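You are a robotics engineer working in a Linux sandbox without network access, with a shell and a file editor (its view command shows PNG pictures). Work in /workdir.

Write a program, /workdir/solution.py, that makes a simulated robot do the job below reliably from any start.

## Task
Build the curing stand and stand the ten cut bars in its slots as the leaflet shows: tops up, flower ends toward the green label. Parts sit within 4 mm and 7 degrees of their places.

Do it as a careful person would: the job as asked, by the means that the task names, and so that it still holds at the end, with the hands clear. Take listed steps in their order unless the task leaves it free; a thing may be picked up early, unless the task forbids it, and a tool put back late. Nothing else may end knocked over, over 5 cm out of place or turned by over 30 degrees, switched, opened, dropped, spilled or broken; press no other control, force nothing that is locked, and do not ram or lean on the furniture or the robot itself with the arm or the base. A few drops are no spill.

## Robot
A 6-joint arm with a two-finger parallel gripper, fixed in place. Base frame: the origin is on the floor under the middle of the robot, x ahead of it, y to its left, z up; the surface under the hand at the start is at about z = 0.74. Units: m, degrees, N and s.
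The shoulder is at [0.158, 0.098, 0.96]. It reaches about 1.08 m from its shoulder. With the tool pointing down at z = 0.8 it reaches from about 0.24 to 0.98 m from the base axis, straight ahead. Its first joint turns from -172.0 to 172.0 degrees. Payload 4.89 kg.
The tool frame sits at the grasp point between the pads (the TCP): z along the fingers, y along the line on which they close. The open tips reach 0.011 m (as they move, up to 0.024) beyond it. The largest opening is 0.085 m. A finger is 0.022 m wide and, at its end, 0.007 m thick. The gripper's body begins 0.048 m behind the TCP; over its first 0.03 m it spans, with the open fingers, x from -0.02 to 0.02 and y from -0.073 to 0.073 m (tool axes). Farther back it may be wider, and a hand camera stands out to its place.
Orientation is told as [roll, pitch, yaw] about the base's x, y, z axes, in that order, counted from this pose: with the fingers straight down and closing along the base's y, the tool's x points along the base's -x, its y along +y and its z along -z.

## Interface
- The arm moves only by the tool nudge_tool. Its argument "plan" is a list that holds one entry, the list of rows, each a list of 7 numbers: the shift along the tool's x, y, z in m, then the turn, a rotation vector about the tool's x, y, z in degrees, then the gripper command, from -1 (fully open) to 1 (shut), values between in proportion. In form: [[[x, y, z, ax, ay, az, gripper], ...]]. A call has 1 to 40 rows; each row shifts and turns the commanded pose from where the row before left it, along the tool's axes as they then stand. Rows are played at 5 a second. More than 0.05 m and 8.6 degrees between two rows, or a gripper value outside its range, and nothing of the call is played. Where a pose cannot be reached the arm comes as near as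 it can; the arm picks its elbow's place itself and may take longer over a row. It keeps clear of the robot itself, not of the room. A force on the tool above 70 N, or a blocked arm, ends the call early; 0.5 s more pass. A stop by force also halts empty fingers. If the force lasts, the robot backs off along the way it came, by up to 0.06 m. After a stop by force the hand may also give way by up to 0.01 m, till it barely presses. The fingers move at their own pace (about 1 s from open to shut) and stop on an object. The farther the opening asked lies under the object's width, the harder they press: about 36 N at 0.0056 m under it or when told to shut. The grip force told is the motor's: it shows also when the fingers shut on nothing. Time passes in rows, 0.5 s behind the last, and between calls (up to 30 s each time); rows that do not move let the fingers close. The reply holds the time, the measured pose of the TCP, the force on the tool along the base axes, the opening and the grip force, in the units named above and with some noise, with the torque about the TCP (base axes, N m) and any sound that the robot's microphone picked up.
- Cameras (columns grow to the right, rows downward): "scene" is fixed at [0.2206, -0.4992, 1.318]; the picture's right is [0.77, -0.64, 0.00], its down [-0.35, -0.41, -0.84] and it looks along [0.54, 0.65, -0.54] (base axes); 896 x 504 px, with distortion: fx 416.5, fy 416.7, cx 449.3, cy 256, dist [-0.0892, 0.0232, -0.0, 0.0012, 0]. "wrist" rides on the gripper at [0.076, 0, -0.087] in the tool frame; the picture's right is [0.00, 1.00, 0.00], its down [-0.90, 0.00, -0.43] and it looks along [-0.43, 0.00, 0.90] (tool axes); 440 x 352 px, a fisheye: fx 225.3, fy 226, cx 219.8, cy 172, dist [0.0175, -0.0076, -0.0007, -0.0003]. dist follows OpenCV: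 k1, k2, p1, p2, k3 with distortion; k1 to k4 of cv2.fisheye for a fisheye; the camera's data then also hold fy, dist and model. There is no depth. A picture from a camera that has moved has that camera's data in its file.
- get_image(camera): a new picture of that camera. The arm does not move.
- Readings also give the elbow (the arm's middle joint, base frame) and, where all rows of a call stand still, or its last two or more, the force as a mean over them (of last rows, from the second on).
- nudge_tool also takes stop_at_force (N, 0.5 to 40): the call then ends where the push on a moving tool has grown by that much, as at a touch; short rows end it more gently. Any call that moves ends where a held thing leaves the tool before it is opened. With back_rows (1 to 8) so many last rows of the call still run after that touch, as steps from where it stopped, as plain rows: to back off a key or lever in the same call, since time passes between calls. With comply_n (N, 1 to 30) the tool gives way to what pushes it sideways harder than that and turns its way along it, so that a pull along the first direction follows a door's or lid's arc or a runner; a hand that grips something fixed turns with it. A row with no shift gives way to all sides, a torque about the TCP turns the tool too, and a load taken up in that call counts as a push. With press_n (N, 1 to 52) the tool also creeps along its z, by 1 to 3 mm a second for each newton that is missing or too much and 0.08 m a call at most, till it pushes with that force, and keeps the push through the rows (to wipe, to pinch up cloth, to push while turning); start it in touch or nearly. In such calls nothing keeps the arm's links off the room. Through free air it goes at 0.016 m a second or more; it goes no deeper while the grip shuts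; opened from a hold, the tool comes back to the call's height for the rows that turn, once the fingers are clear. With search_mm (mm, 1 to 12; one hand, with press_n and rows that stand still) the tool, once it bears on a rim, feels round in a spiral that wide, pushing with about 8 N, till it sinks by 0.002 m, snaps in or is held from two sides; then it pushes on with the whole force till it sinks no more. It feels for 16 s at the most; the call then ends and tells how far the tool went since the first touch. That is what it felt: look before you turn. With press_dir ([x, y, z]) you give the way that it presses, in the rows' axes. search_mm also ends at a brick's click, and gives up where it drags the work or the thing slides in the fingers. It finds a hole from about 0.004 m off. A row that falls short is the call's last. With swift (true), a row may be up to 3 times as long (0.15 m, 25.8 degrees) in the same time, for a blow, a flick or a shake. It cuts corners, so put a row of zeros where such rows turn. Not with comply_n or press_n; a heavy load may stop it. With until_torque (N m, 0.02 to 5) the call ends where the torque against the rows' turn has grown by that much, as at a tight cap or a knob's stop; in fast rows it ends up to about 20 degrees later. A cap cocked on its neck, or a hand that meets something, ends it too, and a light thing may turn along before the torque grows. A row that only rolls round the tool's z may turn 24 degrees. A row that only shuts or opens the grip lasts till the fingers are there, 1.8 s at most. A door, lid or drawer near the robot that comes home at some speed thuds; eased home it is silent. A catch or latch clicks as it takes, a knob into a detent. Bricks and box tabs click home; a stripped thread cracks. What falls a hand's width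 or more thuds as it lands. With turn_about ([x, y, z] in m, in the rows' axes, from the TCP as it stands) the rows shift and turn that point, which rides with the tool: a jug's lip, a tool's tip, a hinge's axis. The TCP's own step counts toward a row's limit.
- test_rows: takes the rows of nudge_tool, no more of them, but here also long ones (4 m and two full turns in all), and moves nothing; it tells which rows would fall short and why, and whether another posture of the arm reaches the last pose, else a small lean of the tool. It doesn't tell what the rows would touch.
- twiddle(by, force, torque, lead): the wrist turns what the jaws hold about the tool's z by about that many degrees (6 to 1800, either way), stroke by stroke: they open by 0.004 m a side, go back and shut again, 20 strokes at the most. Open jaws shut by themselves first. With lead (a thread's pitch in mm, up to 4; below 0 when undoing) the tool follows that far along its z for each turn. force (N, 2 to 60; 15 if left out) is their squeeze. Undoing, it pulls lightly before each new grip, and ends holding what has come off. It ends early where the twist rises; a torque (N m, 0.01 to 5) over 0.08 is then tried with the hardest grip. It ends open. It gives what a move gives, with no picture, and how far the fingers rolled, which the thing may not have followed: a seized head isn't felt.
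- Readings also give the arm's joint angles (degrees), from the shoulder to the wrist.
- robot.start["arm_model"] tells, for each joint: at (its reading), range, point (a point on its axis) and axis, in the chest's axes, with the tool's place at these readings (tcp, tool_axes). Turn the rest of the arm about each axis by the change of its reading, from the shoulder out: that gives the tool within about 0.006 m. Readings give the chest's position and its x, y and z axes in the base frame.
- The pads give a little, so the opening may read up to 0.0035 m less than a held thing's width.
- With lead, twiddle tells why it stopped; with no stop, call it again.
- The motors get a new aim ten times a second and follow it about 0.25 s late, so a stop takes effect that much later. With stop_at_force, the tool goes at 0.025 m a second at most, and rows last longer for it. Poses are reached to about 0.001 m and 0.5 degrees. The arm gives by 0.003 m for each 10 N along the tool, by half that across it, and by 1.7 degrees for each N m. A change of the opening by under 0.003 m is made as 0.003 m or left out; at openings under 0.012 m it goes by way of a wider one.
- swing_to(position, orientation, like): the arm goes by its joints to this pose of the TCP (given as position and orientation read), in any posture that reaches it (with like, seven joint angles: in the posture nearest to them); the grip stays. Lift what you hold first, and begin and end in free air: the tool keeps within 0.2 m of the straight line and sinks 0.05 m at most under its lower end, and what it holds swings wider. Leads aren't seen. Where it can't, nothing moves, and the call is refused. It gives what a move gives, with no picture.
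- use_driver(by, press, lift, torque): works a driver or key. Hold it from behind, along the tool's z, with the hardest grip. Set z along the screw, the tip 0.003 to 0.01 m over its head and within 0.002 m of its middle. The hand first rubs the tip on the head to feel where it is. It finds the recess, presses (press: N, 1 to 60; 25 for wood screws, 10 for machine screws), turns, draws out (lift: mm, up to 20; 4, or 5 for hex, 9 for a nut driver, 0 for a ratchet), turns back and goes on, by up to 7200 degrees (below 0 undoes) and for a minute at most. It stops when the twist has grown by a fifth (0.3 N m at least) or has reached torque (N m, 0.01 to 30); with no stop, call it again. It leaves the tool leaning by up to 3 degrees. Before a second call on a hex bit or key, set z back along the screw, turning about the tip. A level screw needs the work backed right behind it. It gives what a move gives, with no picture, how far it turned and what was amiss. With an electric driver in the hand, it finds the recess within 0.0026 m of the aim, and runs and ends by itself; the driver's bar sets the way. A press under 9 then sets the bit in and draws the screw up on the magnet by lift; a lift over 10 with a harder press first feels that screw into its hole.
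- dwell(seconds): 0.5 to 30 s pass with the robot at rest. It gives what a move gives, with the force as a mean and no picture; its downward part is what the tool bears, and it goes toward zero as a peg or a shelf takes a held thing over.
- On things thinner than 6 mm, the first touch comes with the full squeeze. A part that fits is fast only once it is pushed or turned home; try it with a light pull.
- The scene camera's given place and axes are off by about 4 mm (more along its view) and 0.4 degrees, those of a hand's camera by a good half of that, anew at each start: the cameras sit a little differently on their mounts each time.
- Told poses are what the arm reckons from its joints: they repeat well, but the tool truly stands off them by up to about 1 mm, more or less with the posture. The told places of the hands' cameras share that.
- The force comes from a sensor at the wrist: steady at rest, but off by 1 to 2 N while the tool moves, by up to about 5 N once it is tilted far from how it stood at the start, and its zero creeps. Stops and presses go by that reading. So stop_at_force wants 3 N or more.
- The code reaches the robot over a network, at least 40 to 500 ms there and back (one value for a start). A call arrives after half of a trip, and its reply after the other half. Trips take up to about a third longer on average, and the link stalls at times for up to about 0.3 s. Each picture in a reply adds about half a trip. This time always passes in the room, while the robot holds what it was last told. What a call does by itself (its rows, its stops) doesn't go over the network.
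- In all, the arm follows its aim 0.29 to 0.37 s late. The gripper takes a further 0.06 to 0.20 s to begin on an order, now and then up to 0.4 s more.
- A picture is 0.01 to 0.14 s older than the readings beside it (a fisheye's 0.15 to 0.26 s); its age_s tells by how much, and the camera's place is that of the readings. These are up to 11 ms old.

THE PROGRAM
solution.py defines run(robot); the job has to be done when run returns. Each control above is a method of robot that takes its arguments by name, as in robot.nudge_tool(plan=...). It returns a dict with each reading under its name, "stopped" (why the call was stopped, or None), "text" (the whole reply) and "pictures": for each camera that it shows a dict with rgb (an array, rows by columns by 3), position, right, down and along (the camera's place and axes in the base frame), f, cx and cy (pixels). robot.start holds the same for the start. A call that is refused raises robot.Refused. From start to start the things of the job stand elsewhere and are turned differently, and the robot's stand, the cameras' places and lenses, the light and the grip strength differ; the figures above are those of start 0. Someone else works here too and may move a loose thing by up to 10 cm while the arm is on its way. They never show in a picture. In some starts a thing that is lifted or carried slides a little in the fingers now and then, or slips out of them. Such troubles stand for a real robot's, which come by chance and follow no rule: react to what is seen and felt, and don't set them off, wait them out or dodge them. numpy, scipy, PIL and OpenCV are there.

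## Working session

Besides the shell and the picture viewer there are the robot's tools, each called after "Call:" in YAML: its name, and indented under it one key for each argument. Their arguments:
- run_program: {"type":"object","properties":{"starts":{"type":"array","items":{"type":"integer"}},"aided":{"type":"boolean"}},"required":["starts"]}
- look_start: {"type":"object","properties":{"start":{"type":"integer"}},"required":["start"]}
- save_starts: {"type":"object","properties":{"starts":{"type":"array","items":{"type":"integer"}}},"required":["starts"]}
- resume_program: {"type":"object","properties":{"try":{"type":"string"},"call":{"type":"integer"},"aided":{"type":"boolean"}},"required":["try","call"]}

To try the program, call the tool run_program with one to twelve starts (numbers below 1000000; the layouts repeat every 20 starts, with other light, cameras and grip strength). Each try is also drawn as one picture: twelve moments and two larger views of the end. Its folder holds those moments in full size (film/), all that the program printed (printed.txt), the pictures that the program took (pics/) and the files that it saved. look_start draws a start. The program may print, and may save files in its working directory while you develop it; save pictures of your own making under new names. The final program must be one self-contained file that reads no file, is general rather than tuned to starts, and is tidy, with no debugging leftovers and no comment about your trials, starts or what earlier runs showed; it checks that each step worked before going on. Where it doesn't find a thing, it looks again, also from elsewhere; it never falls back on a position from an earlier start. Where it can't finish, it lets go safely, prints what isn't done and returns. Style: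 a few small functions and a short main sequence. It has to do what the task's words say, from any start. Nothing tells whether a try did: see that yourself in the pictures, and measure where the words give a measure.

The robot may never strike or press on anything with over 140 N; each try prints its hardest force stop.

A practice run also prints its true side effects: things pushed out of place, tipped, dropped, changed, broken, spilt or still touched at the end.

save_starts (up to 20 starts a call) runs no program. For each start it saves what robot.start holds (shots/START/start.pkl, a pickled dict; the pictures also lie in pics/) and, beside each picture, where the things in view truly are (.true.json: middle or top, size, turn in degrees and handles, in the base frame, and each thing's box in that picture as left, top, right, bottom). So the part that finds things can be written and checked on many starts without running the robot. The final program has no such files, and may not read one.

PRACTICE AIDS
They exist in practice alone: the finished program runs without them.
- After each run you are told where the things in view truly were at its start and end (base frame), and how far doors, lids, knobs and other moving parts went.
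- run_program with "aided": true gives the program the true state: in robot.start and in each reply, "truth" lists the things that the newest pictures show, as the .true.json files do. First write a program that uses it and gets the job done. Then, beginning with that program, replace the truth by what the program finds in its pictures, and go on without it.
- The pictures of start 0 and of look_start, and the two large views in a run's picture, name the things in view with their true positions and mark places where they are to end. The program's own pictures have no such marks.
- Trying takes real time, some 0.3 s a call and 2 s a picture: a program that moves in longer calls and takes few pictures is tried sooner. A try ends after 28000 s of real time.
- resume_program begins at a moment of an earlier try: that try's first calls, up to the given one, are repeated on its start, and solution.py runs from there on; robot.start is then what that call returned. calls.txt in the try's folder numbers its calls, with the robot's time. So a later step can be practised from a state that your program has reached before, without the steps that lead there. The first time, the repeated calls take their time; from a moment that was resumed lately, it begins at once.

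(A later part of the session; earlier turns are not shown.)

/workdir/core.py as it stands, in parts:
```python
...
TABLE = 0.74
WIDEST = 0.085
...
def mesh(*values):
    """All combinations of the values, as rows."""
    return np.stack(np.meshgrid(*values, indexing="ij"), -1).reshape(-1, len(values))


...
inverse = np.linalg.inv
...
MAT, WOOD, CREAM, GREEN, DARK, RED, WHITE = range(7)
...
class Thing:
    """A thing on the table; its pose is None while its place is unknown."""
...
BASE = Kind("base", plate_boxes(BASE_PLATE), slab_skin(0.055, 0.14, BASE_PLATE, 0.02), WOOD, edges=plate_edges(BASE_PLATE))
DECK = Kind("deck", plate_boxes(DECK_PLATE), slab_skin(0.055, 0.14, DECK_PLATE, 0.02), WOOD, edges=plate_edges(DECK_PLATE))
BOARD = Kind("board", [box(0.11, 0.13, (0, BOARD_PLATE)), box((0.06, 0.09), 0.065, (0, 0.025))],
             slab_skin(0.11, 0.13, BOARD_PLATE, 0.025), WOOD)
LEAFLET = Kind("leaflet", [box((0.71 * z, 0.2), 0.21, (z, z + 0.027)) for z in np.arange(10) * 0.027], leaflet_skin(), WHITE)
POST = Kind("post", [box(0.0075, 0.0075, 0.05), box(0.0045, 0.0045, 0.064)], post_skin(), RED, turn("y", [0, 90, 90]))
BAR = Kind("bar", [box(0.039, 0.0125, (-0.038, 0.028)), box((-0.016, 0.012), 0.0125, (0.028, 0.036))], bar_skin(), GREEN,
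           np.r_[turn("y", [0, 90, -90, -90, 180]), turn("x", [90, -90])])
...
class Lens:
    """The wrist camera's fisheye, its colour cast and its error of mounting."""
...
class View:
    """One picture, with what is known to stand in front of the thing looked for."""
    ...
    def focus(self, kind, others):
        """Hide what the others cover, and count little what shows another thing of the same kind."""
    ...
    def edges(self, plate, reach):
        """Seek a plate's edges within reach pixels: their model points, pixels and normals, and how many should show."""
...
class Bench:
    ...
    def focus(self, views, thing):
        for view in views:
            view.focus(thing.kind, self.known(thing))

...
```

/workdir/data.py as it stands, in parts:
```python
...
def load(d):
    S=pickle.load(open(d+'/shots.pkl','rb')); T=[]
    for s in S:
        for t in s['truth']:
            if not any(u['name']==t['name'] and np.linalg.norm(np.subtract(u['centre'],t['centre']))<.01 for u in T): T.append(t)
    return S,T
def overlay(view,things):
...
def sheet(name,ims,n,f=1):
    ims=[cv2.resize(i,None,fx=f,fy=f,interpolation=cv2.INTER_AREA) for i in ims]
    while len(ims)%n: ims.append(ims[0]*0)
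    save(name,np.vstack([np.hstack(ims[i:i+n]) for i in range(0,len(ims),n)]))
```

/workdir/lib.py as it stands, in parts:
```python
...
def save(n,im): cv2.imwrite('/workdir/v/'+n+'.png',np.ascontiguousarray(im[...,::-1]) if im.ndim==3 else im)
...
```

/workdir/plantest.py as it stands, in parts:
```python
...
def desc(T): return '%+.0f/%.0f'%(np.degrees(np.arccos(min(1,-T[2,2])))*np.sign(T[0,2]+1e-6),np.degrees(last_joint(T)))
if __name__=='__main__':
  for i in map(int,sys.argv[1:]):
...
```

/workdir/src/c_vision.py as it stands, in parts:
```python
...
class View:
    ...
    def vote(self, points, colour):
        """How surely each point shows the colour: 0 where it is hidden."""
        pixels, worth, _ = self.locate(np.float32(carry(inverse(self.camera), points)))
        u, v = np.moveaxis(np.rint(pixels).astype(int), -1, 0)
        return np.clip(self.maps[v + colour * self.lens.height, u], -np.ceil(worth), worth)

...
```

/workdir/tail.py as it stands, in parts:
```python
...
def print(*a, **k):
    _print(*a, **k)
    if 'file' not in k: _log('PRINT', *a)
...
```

```bash
cd /workdir; cut -c1-170 runs/013_start8/log.txt | head -230
```

```text
[20 42]   align 0.97 10 base(633 26 756) e(1.4 0.0 0.0) tilt 0/0.0 dyaw -0.3
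[28 62] survey [0.559 0.341] 8s missing ['post', 'post', 'bar', 'bar', 'bar', 'bar', 'bar'] 
      board(562 345 740) 
      post(632 297 817) e(0.3 -0.1 2.3) tilt 0 
      post(641 377 817) e(1.2 -0.4 2.1) tilt 0 
      bar(523 300 789) e(-0.2 0.3 1.1) tilt 90 
      bar(534 399 789) e(0.1 0.4 1.4) tilt 90 
      bar(517 250 789) e(0.2 0.1 0.6) tilt 90 
      bar(529 350 789) e(-0.4 0.8 1.1) tilt 90 
      bar(540 449 789) e(-0.1 -0.2 1.4) tilt 90
[36 86] survey [ 0.596 -0.298] 8s missing [] 
      board(596 -296 740) 
      post(662 -348 818) e(0.4 -0.4 2.8) tilt 0 
      post(677 -270 804) e(1.0 -0.7 -11.5) tilt 0 
      bar(562 -289 790) e(-1.2 -0.3 1.8) tilt 90 
      bar(553 -339 789) e(-0.8 -0.5 1.0) tilt 90 
      bar(571 -240 789) e(-1.0 -0.3 1.2) tilt 90 
      bar(544 -387 789) e(-0.9 1.0 0.7) tilt 90 
      bar(580 -192 789) e(-0.9 -0.7 1.0) tilt 90
[36 86] choose 1s ('bar(580 -192 789) e(-0.9 -0.7 1.0) tilt 90', 0.04, '+50/-27', '-40/-1', [0.634, 0.116, 0.796], 'base')
[39 101]   judge bar(580 -191 789) e(-0.5 0.4 0.7) tilt 90 1 [0.84 1.   1.  ]
[41 107] picked w 24.8 f 43
[43 112]   align 0.96 1 base(634 26 756) e(1.6 -0.1 0.0) tilt 0/0.0 dyaw -0.3
[45 117] placed bar(634 116 796) e(2.0 -0.1 -1.0) tilt 1/0.0 dyaw -0.3 F [0.1, 1.8, 1.1]
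[47 120] choose 1s ('bar(571 -240 789) e(-1.0 -0.3 1.2) tilt 90', 0.04, '+44/-34', '-45/-3', [0.634, 0.071, 0.796], 'base')
[49 124]   judge bar(571 -240 788) e(-0.6 -0.1 0.5) tilt 90 1 [0.84 1.   1.  ]
[51 130] picked w 24.8 f 43
[52 135] STOP stopped in row 21: the held thing left the tool; the commanded pose is now the measured one [0.6, 2.4, 0.8]
[52 135] PRINT stopped in row 21: the held thing left the tool; the commanded pose is now the measured one
[63 157]   align 0.96 4 deck(479 25 753) e(1.3 -0.1 0.0) tilt 0/0.0 dyaw -0.3
[63 157]   align 0.90 4 base(633 26 756) e(1.2 -0.1 0.0) tilt 0/0.0 dyaw -0.3
[63 157] survey [0.663 0.071] 2s missing [] 
      base(633 26 756) e(1.2 -0.1 0.0) tilt 0/0.0 dyaw -0.3 
      deck(479 25 753) e(1.3 -0.1 0.0) tilt 0/0.0 dyaw -0.3 
      leaflet(817 -14 740) 
      bar(633 52 811) e(0.9 -0.5 1.2) tilt 0/1.9 dyaw -1.0 
      bar(633 116 798) e(0.7 0.0 1.7) tilt 0/1.8 dyaw -0.8
[63 157] choose 0s ('bar(633 52 811) e(0.9 -0.5 1.2) tilt 0/1.9 dyaw -1.0', 0.04, '+2/-10', '+0/-20', [0.633, -0.064, 0.796], 'base')
[66 165]   judge bar(633 53 811) e(0.7 -0.0 1.4) tilt 0/1.0 dyaw -1.1 1 [0.89 1.   1.  ]
[68 170] picked w 24.8 f 43
[70 173]   align 0.93 1 base(633 26 756) e(1.4 0.2 0.0) tilt 0/0.0 dyaw -0.3
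[72 178] placed bar(633 -64 796) e(1.0 0.2 -1.0) tilt 1/0.0 dyaw -0.3 F [0.8, 0.0, 0.6]
[74 181] choose 1s ('bar(562 -289 790) e(-1.2 -0.3 1.8) tilt 90', 0.04, '+49/-39', '-40/-4', [0.634, 0.071, 0.796], 'base')
[76 184]   judge bar(562 -289 789) e(-1.3 0.0 0.8) tilt 90 1 [0.85 1.   1.  ]
[78 190] picked w 24.8 f 43
[80 197]   align 0.88 1 base(634 26 756) e(1.8 0.0 0.0) tilt 0/0.0 dyaw -0.3
[82 202] placed bar(634 71 796) e(1.0 0.0 -1.0) tilt 1/0.0 dyaw -0.3 F [0.7, 1.8, 1.0]
[84 206] choose 1s ('bar(553 -339 789) e(-0.8 -0.5 1.0) tilt 90', 0.04, '+50/-41', '-40/-6', [0.634, 0.026, 0.796], 'base')
[86 211]   judge bar(554 -338 789) e(-0.5 -0.5 0.9) tilt 90 1 [0.87 1.   1.  ]
[88 216] picked w 24.8 f 42
[90 222]   align 0.67 1 base(634 26 756) e(1.7 0.2 0.0) tilt 0/0.0 dyaw -0.0
[92 227] placed bar(634 26 796) e(1.7 -0.8 -0.0) tilt 0/0.0 dyaw -0.0 F [0.9, 1.9, 1.5]
[94 231] choose 0s ('bar(544 -387 789) e(-0.9 1.0 0.7) tilt 90', 0.04, '+50/-47', '-40/-9', [0.634, -0.019, 0.796], 'base')
[96 236]   judge bar(545 -387 789) e(-0.2 0.6 0.7) tilt 90 1 [0.85 1.   1.  ]
[98 242] picked w 24.8 f 43
[100 248]   align 0.97 1 base(634 26 756) e(1.5 -0.2 0.0) tilt 0/0.0 dyaw -0.2
[102 253] placed bar(633 -19 796) e(1.4 -0.2 -1.0) tilt 1/0.0 dyaw -0.2 F [0.5, 1.8, 1.6]
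[113 274]   align 0.98 4 deck(479 25 753) e(1.3 -0.1 0.0) tilt 0/0.0 dyaw -0.4
[113 274]   align 0.99 4 base(633 26 756) e(1.3 -0.1 0.0) tilt 0/0.0 dyaw -0.3
[113 274] survey [0.634 0.026] 2s missing [] 
      base(633 26 756) e(1.3 -0.1 0.0) tilt 0/0.0 dyaw -0.3 
      deck(479 25 753) e(1.3 -0.1 0.0) tilt 0/0.0 dyaw -0.4 
      leaflet(817 -14 740) 
      bar(634 71 798) e(0.1 -0.0 1.6) tilt 0/1.5 dyaw -0.4 
      bar(633 27 797) e(0.8 -0.3 1.1) tilt 0/1.3 dyaw -0.7 
      bar(633 -63 797) e(-0.1 0.9 1.1) tilt 0/4.7 dyaw -0.3 
      bar(633 -19 798) e(0.6 -0.3 1.6) tilt 0/1.5 dyaw -0.8 
      bar(633 115 798) e(0.9 -0.7 1.5) tilt 0/2.0 dyaw -0.5
[113 274] choose 2s ('post(677 -270 804) e(1.0 -0.7 -11.5) tilt 0', 0.032, '+2/13', '+0/23', [0.675, -0.102, 0.808], 'base')
[116 284]   judge post(679 -272 806) e(3.1 -2.7 -9.0) tilt 0 1 [0.96 0.96 1.  ]
[117 288] PRINT the fingers met something on the way to the post
[128 310] survey [ 0.677 -0.269] 2s missing [] 
      board(596 -296 740) 
      post(662 -348 817) e(0.1 -0.2 1.7) tilt 0 
      post(677 -270 817) e(0.8 -0.6 1.5) tilt 0
[128 310] choose 2s ('post(677 -270 817) e(0.8 -0.6 1.5) tilt 0', 0.032, '+0/2', '+0/23', [0.675, -0.102, 0.808], 'base')
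[131 320]   judge post(677 -269 817) e(0.9 -0.1 1.7) tilt 0 1 [0.9  0.99 1.  ]
[133 326] picked w 16.1 f 43
[135 329]   align 0.97 1 base(633 26 756) e(1.3 -0.5 0.0) tilt 0/0.0 dyaw -0.2
[137 334] placed post(675 -103 808) e(-0.2 -0.6 -0.0) tilt 1 F [0.8, 0.2, 1.8]
[139 338] choose 3s ('post(662 -348 817) e(0.1 -0.2 1.7) tilt 0', 0.032, '-0/-8', '+0/-43', [0.676, 0.153, 0.808], 'base')
[141 344]   judge post(662 -348 817) e(0.2 0.0 1.6) tilt 0 1 [0.91 0.99 1.  ]
[143 349] picked w 16.1 f 43
[145 357]   align 0.92 1 base(633 27 756) e(1.0 0.5 0.0) tilt 0/0.0 dyaw -0.3
[147 362] placed post(676 154 808) e(-0.3 -0.7 -0.0) tilt 2 F [0.6, 1.4, 1.1]
[149 365] choose 2s ('post(632 297 817) e(0.3 -0.1 2.3) tilt 0', 0.032, '+0/5', '+0/50', [0.59, -0.101, 0.808], 'base')
[151 371]   judge post(631 297 817) e(-0.7 -0.0 2.5) tilt 0 1 [0.9  0.99 1.  ]
[153 376] picked w 16.1 f 43
[155 383]   align 0.94 1 base(634 26 756) e(1.5 -0.4 0.0) tilt 0/0.0 dyaw -0.4
[157 388] placed post(591 -102 808) e(0.6 0.9 -0.0) tilt 2 F [0.6, -0.4, 1.0]
[159 391] choose 2s ('post(641 377 817) e(0.2 0.6 2.1) tilt 0', 0.032, '+0/3', '+0/48', [0.592, 0.154, 0.808], 'base')
[161 398]   judge post(641 376 817) e(-0.1 0.4 1.9) tilt 0 1 [0.9  0.99 1.  ]
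[163 403] picked w 16.1 f 43
[165 407]   align 0.93 1 base(633 26 756) e(1.5 -0.1 0.0) tilt 0/0.0 dyaw -0.2
[169 413]   align 0.98 1 base(634 26 756) e(0.7 -0.4 0.0) tilt 0/0.0 dyaw -0.5
[171 418] placed post(593 154 808) e(-0.2 -0.1 -0.0) tilt 1 F [0.1, -0.4, 1.0]
[182 438]   align 0.98 4 deck(479 25 753) e(1.2 0.0 0.0) tilt 0/0.0 dyaw -0.4
[182 438]   align 0.94 4 base(634 26 756) e(0.6 -0.2 0.0) tilt 0/0.0 dyaw -0.5
[182 438] survey [0.634 0.026] 3s missing [] 
      base(634 26 756) e(0.6 -0.2 0.0) tilt 0/0.0 dyaw -0.5 
      deck(479 25 753) e(1.2 0.0 0.0) tilt 0/0.0 dyaw -0.4 
      leaflet(817 -14 740) 
      post(590 -102 809) e(0.2 -1.2 1.4) tilt 0 
      post(593 154 810) e(0.7 -0.6 1.8) tilt 0 
      post(677 154 810) e(0.9 -0.4 2.3) tilt 0 
      post(674 -103 810) e(-0.1 -0.7 1.6) tilt 0 
      bar(635 71 798) e(0.6 -0.1 1.8) tilt 0/1.5 dyaw -0.5 
      bar(633 26 797) e(0.2 -0.6 1.1) tilt 0/1.4 dyaw -1.3 
      bar(633 -63 797) e(-0.3 0.9 1.4) tilt 0/4.9 dyaw -0.5 
      bar(633 -19 798) e(1.0 -0.4 1.6) tilt 0/2.2 dyaw -0.4 
      bar(634 115 798) e(0.5 -0.9 1.5) tilt 0/2.1 dyaw -0.3
[182 438] choose 0s ('deck(479 25 753) e(1.2 0.0 0.0) tilt 0/0.0 dyaw -0.4', 0.078, '+0/-15', '+0/-10', [0.634, 0.026, 0.858], 'base')
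[185 447]   align 0.91 1 deck(480 25 753) e(2.0 0.2 0.0) tilt 0/0.0 dyaw -0.4
[188 453] picked w 63.3 f 42
[190 458]   align 0.59 1 deck(631 26 905) e(-0.5 0.4 1.0) tilt 0/0.1 dyaw -0.4
[192 463] placed deck(634 26 871) e(-1.4 -0.2 0.0) tilt 0/0.0 dyaw -0.5 F [0.2, 0.2, -2.1]
[203 483]   align 0.72 4 deck(634 26 871) e(0.3 0.3 0.3) tilt 0/0.1 dyaw -0.6
[203 483] survey [0.634 0.026] 1s missing [] 
      base(634 26 756) e(0.6 -0.2 0.0) tilt 0/0.0 dyaw -0.5 
      deck(634 26 871) e(0.3 0.3 0.3) tilt 0/0.1 dyaw -0.6 
      leaflet(817 -14 740) 
      post(590 -102 809) e(0.2 -1.2 1.4) tilt 0 
      post(593 154 810) e(0.7 -0.6 1.8) tilt 0 
      post(677 154 810) e(0.9 -0.4 2.3) tilt 0 
      post(674 -103 810) e(-0.1 -0.7 1.6) tilt 0 
      bar(635 71 798) e(0.6 -0.1 1.8) tilt 0/1.5 dyaw -0.5 
      bar(633 26 797) e(0.2 -0.6 1.1) tilt 0/1.4 dyaw -1.3 
      bar(633 -63 797) e(-0.3 0.9 1.4) tilt 0/4.9 dyaw -0.5 
      bar(633 -19 798) e(1.0 -0.4 1.6) tilt 0/2.2 dyaw -0.4 
      bar(634 115 798) e(0.5 -0.9 1.5) tilt 0/2.1 dyaw -0.3
[203 483] choose 1s ('bar(517 250 789) e(0.2 0.1 0.6) tilt 90', 0.04, '+55/21', '-35/-13', [0.633, -0.064, 0.908], 'deck')
[206 491]   judge bar(518 250 789) e(0.5 0.3 0.8) tilt 90 1 [0.86 1.   1.  ]
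[208 497] picked w 24.8 f 42
[210 503]   align 0.83 1 deck(635 26 871) e(1.0 -0.0 0.3) tilt 0/0.1 dyaw -0.5
[212 508] placed bar(634 -64 908) e(0.2 -0.1 0.2) tilt 0/0.1 dyaw -0.5 F [0.8, 1.5, 1.3]
[214 512] choose 1s ('bar(523 300 789) e(-0.2 1.3 1.1) tilt 90', 0.04, '+50/28', '-40/-9', [0.635, -0.019, 0.908], 'deck')
[216 516]   judge bar(524 300 788) e(0.8 0.8 0.2) tilt 90 1 [0.85 1.   1.  ]
[218 522] picked w 24.8 f 43
[220 528]   align 0.67 1 deck(635 26 871) e(1.9 -0.0 0.3) tilt 0/0.1 dyaw -0.4
[224 534]   align 0.64 1 deck(635 26 871) e(0.8 0.3 0.3) tilt 0/0.1 dyaw -0.5
[228 540]   align 0.68 1 deck(635 26 871) e(1.0 0.0 0.3) tilt 0/0.1 dyaw -0.4
[232 546]   align 0.65 1 deck(635 26 871) e(1.2 0.1 0.3) tilt 0/0.1 dyaw -0.3
[236 552]   align 0.64 1 deck(635 26 871) e(1.3 0.0 0.3) tilt 0/0.1 dyaw -0.2
[240 558]   align 0.61 1 deck(635 26 871) e(0.8 -0.6 0.3) tilt 0/0.1 dyaw -0.4
[244 564]   align 0.62 1 deck(635 26 871) e(1.3 -0.4 0.3) tilt 0/0.1 dyaw -0.2
[248 570]   align 0.65 1 deck(635 26 871) e(1.2 0.1 0.3) tilt 0/0.1 dyaw -0.1
[250 575] placed bar(635 -19 908) e(4.1 0.0 -0.8) tilt 2/0.1 dyaw -0.1 F [0.8, 1.9, 2.5]
[252 579] choose 0s ('bar(529 350 789) e(-0.4 0.8 1.1) tilt 90', 0.04, '+40/34', '-50/-5', [0.635, 0.026, 0.908], 'deck')
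[254 583]   judge bar(529 350 788) e(-0.1 0.6 0.3) tilt 90 1 [0.73 1.   1.  ]
[256 589] picked w 24.8 f 43
[258 595]   align 0.40 1 deck(635 25 871) e(1.7 -0.7 0.3) tilt 0/0.1 dyaw -0.3
[260 600] placed bar(635 25 908) e(2.7 0.2 -0.7) tilt 1/0.1 dyaw -0.3 F [0.1, 2.2, 0.6]
[262 604] choose 0s ('bar(534 399 789) e(0.1 0.4 1.4) tilt 90', 0.04, '+45/39', '-45/-3', [0.635, 0.07, 0.908], 'deck')
[264 609]   judge bar(534 399 789) e(0.2 0.2 0.6) tilt 90 1 [0.78 1.   1.  ]
[266 614] picked w 24.8 f 43
[268 620]   align 0.55 1 deck(635 25 871) e(1.8 -1.0 0.3) tilt 0/0.1 dyaw -0.1
[270 625] placed bar(635 70 908) e(1.9 -0.1 -0.6) tilt 1/0.1 dyaw -0.1 F [-0.1, 2.5, 0.6]
[272 628] choose 0s ('bar(540 449 789) e(-0.1 0.8 1.4) tilt 90', 0.04, '+50/40', '-40/-1', [0.635, 0.115, 0.908], 'deck')
[274 633]   judge bar(540 448 789) e(0.4 0.1 0.5) tilt 90 1 [0.82 1.   1.  ]
[276 639] picked w 24.8 f 44
[278 645]   align 0.74 1 deck(636 26 871) e(3.0 -0.2 0.3) tilt 0/0.1 dyaw 0.1
[280 650] placed bar(636 116 908) e(3.8 -0.2 0.4) tilt 0/0.1 dyaw 0.1 F [0.0, 1.4, 1.5]
[291 670]   align 0.68 4 deck(634 26 871) e(1.1 0.0 -0.1) tilt 0/0.1 dyaw -0.3
[291 670] survey [0.634 0.026] 2s missing [] 
      base(634 26 756) e(0.6 -0.2 0.0) tilt 0/0.0 dyaw -0.5 
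      deck(634 26 871) e(1.1 0.0 -0.1) tilt 0/0.1 dyaw -0.3 
      leaflet(817 -14 740) 
      post(590 -102 809) e(0.2 -1.2 1.4) tilt 0 
      post(593 154 810) e(0.7 0.4 1.8) tilt 0 
      post(677 154 810) e(0.9 -0.4 2.3) tilt 0 
      post(674 -103 810) e(-0.1 -0.7 1.6) tilt 0 
      bar(632 -18 910) e(0.1 0.5 1.9) tilt 0/3.1 dyaw 0.2 
      bar(635 70 909) e(0.7 -0.4 1.2) tilt 0/0.9 dyaw -0.8 
      bar(634 -63 909) e(-0.1 1.7 1.3) tilt 0/4.9 dyaw -0.7 
      bar(634 25 909) e(0.8 -0.1 0.8) tilt 0/0.4 dyaw -1.3 
      bar(633 116 909) e(1.3 -0.2 1.0) tilt 0/1.4 dyaw 0.3 
      bar(635 71 798) e(0.6 -0.1 1.8) tilt 0/1.5 dyaw -0.5 
      bar(633 26 797) e(0.2 -0.6 1.1) tilt 0/1.4 dyaw -1.3 
      bar(633 -63 797) e(-0.3 0.9 1.4) tilt 0/4.9 dyaw -0.5 
      bar(633 -19 798) e(1.0 -0.4 1.6) tilt 0/2.2 dyaw -0.4 
      bar(634 115 798) e(0.5 -0.9 1.5) tilt 0/2.1 dyaw -0.3
[291 670] PRINT left: []
[291 670] cpu 64
```

View /workdir/runs/013_start8/film.png

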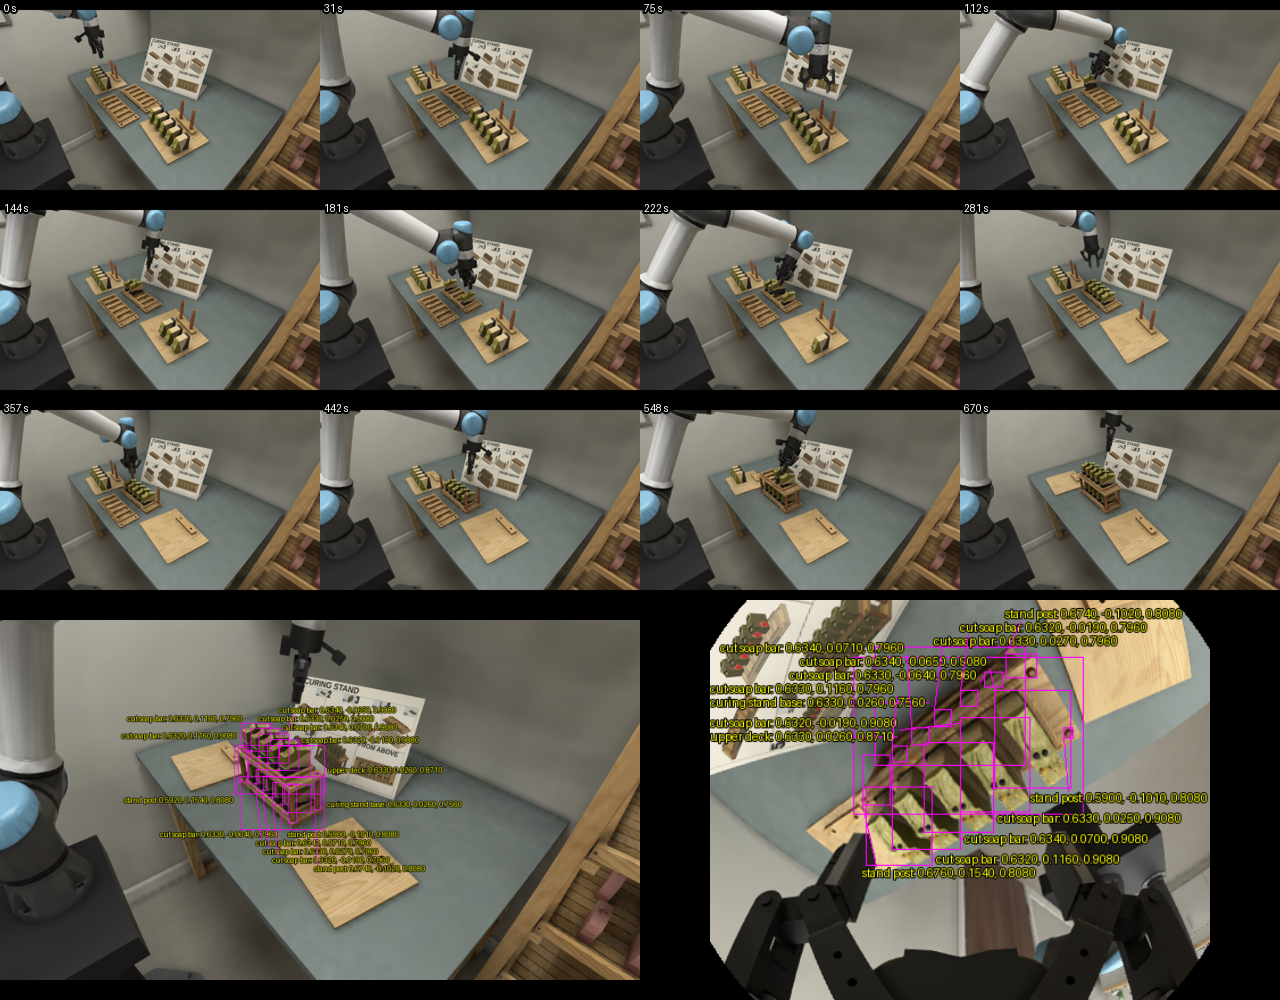

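```bash
cd /workdir && export OMP_NUM_THREADS=1 && cat > rv.py <<'EOF'
import sys,pickle,glob; sys.path.insert(0,'/workdir')
from core import *
import data
KINDS=[BASE, DECK, LEAFLET] + [BOARD] * 2 + [POST] * 4 + [BAR] * 10
def loadrun(d):
    d=glob.glob('/workdir/runs/'+d+'*')[0] if not d.startswith('/') else d
    S=pickle.load(open(d+'/views.pkl','rb')); L=Lens(S[0]['pic']); L.mount=S[-1]['mount']; L.tint=S[-1]['tint']
    return {s['n']:s for s in S},L
def mk(s,L):
    v=View(L,s['pic'],s['hand'],min(s['width'],WIDEST)); return v,[Thing(k,p) for k,p in zip(KINDS,s['poses'])]
def tr(s,name,p):
    T=[u for u in s['truth'] if name in u['name']]
    return min(T,key=lambda u:np.linalg.norm(np.subtract(u['centre'],p))) if T else None
if __name__=='__main__':
    S,L=loadrun(sys.argv[1]); ims=[]
    for a in sys.argv[2:]:
        n=min(S,key=lambda k:abs(k-int(a.rstrip('r')))); v,T=mk(S[n],L); im=data.overlay(v,[] if a.endswith('r') else T); cv2.putText(im,str(n),(10,40),0,1.2,(255,255,0),2); ims.append(im)
    data.sheet('rv',ims,min(len(ims),2 if len(ims)<5 else 3),1 if len(ims)==1 else .75 if len(ims)<5 else .55)
EOF
cat > /tmp/a.py <<'EOF'
from rv import *
S,L=loadrun('013'); ims=[]
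for n in (210,220,224,228,232,236,240,244,248,258,268,278):
    s=S[n]; u=tr(s,'soap',s['hand'][:3,3]); d=tr(s,'deck',s['hand'][:3,3])
    print(n,np.round(s['hand'][:3,3]*1000,1),u['centre'],u['tilt'],u['yaw'],np.round((inverse(s['hand'])@[*u['centre'],1])[:3]*1000,1),d['centre'])
for n in (220,248,258,278):
    v,T=mk(S[n],L); v.focus(DECK,[t for t in T if t.kind is not DECK]); im=data.overlay(v,T[1:2])
    p,px,nn,c=v.edges(T[1],4)
    for q in px: cv2.circle(im,tuple(np.int32(q*2+1)),2,(0,255,0),-1)
    ims.append(im)
data.sheet('a',ims,2,.8)
EOF
PYTHONPATH=. python3 /tmp/a.py
```

```text
Traceback (most recent call last):
  File "/tmp/a.py", line 1, in <module>
    from rv import *
  File "/workdir/rv.py", line 2, in <module>
    from core import *
  File "/workdir/core.py", line 11, in <module>
    import cv2
ModuleNotFoundError: No module named 'cv2'
```

View /workdir/v/a.png

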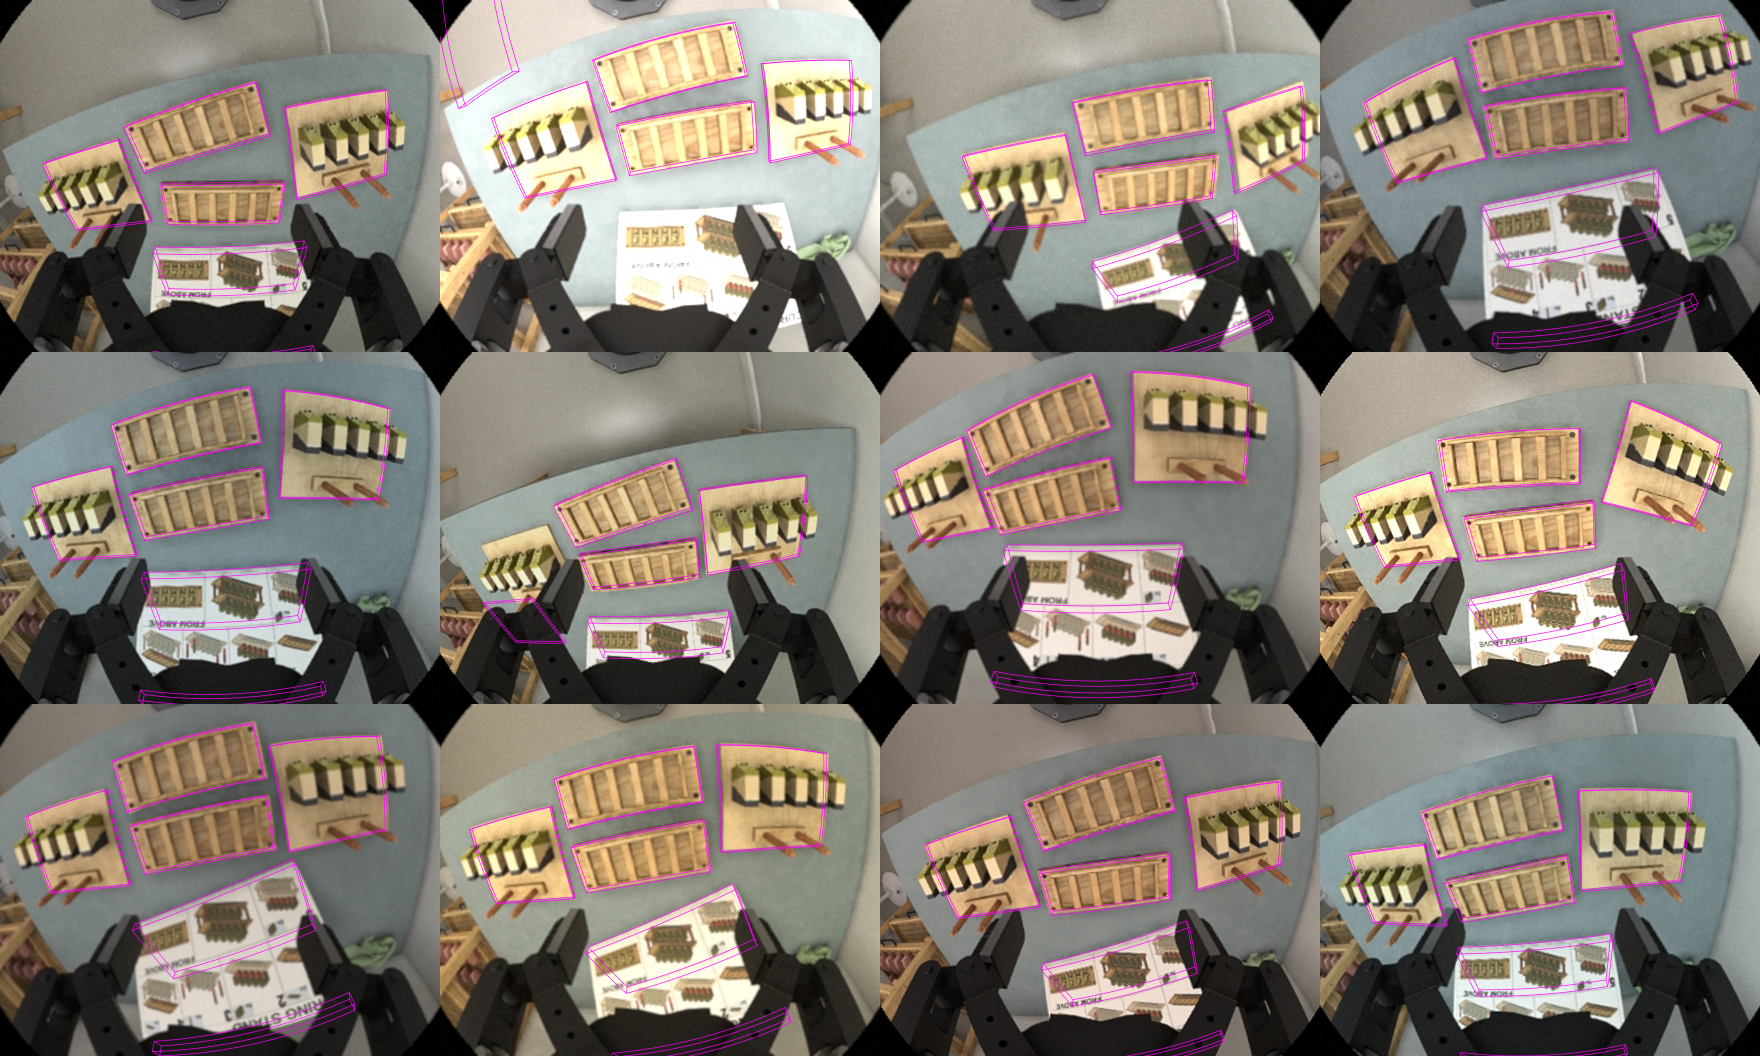

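```bash
cd /workdir && export OMP_NUM_THREADS=1 && cat > py <<'EOF'
#!/bin/bash
export OMP_NUM_THREADS=1 PYTHONPATH=/workdir:$PYTHONPATH
exec python3 "$@"
EOF
chmod +x py; rm v/a.png; ./py /tmp/a.py
```

```text
210 [641.5 -63.9 972.8] [0.633, -0.064, 0.943] 0 -90.0 [-10.1  -0.2  29.3] [0.634, 0.026, 0.871]
220 [640.9 -19.9 971.8] [0.632, -0.02, 0.943] 1 -90.0 [-11.6  -0.2  27.8] [0.633, 0.026, 0.871]
224 [640.9 -19.3 965.2] [0.634, -0.019, 0.936] 6 -90.0 [-11.    0.1  27.9] [0.634, 0.026, 0.871]
228 [641.3 -18.6 967.4] [0.634, -0.019, 0.938] 5 -90.0 [-11.3  -0.6  28.1] [0.634, 0.026, 0.871]
232 [644.4 -19.5 971.4] [0.638, -0.019, 0.939] 9 -90.0 [-13.1   0.4  30.3] [0.634, 0.026, 0.871]
236 [640.4 -18.8 971. ] [0.633, -0.019, 0.939] 8 -90.0 [-12.5  -0.3  30.4] [0.634, 0.026, 0.871]
240 [644.  -17.1 971.4] [0.635, -0.017, 0.94] 6 -90.0 [-11.9   0.1  30.4] [0.634, 0.027, 0.871]
244 [644.1 -20.4 971.6] [0.635, -0.02, 0.94] 5 -90.0 [-12.5   0.3  30.4] [0.634, 0.026, 0.871]
248 [651.5 -19.3 972.6] [0.641, -0.019, 0.941] 2 -90.0 [-13.    0.1  30.7] [0.634, 0.026, 0.871]
258 [664.9  26.6 965.1] [0.634, 0.027, 0.944] 0 -90.0 [ 3.8  0.2 37.2] [0.633, 0.026, 0.871]
268 [663.   70.5 966. ] [0.632, 0.071, 0.944] 0 -91.0 [ 6.5  0.3 37.5] [0.633, 0.026, 0.871]
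278 [642.4 115.1 972.8] [0.633, 0.115, 0.943] 0 -90.0 [-11.9  -0.3  28.9] [0.633, 0.026, 0.871]
```

View /workdir/v/a.png

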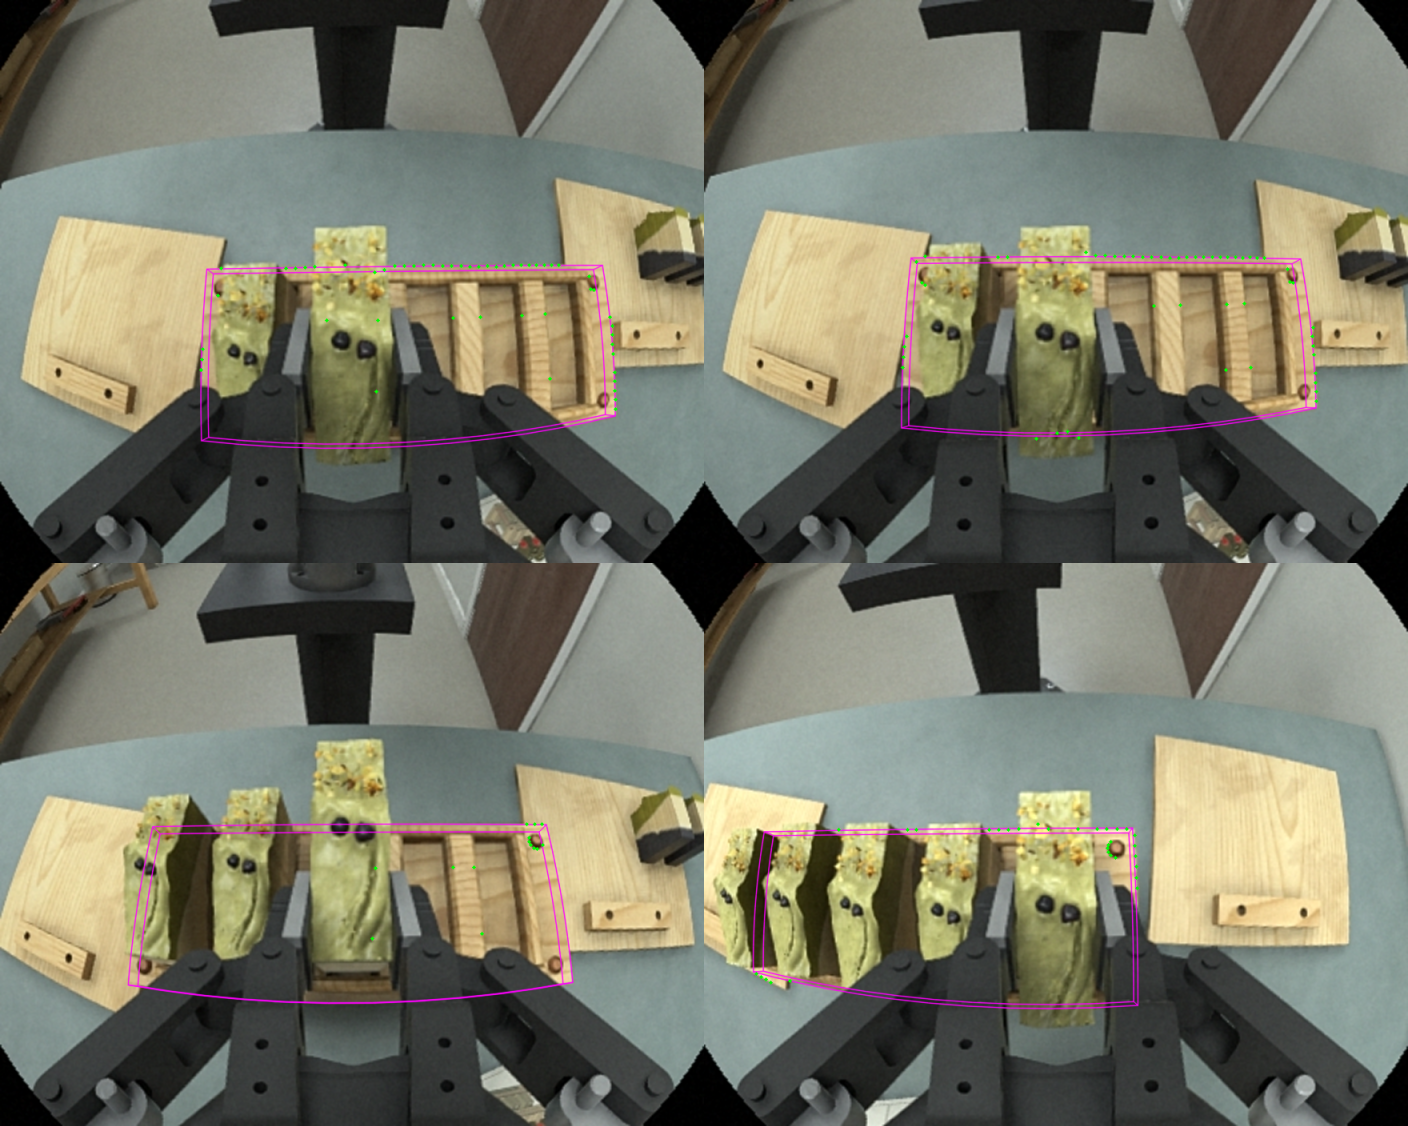

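```bash
cd /workdir
cat > /tmp/b.py <<'EOF'
from rv import *
from lib import save
S,L=loadrun('013'); ks=sorted(S); V=[mk(S[k],L)[0] for k in ks[:10]]; T=mk(S[39],L)[1]
for v in V: v.focus(None,T[:5])
g=mesh(np.arange(.25,.95,.01),np.arange(-.7,.7,.01),TABLE).reshape(70,140,3)
votes=sum(v.vote(g,MAT) for v in V)
im=np.uint8(np.clip(128+votes*25,0,255)); bad=cv2.dilate(cv2.erode(np.uint8(votes<-.5),np.ones((3,3))),np.ones((15,15)))
save('a',cv2.resize(np.vstack([im,im//2+127*(1-bad)]),None,fx=5,fy=5,interpolation=0))
EOF
./py /tmp/b.py
```

```text
(no output)
```

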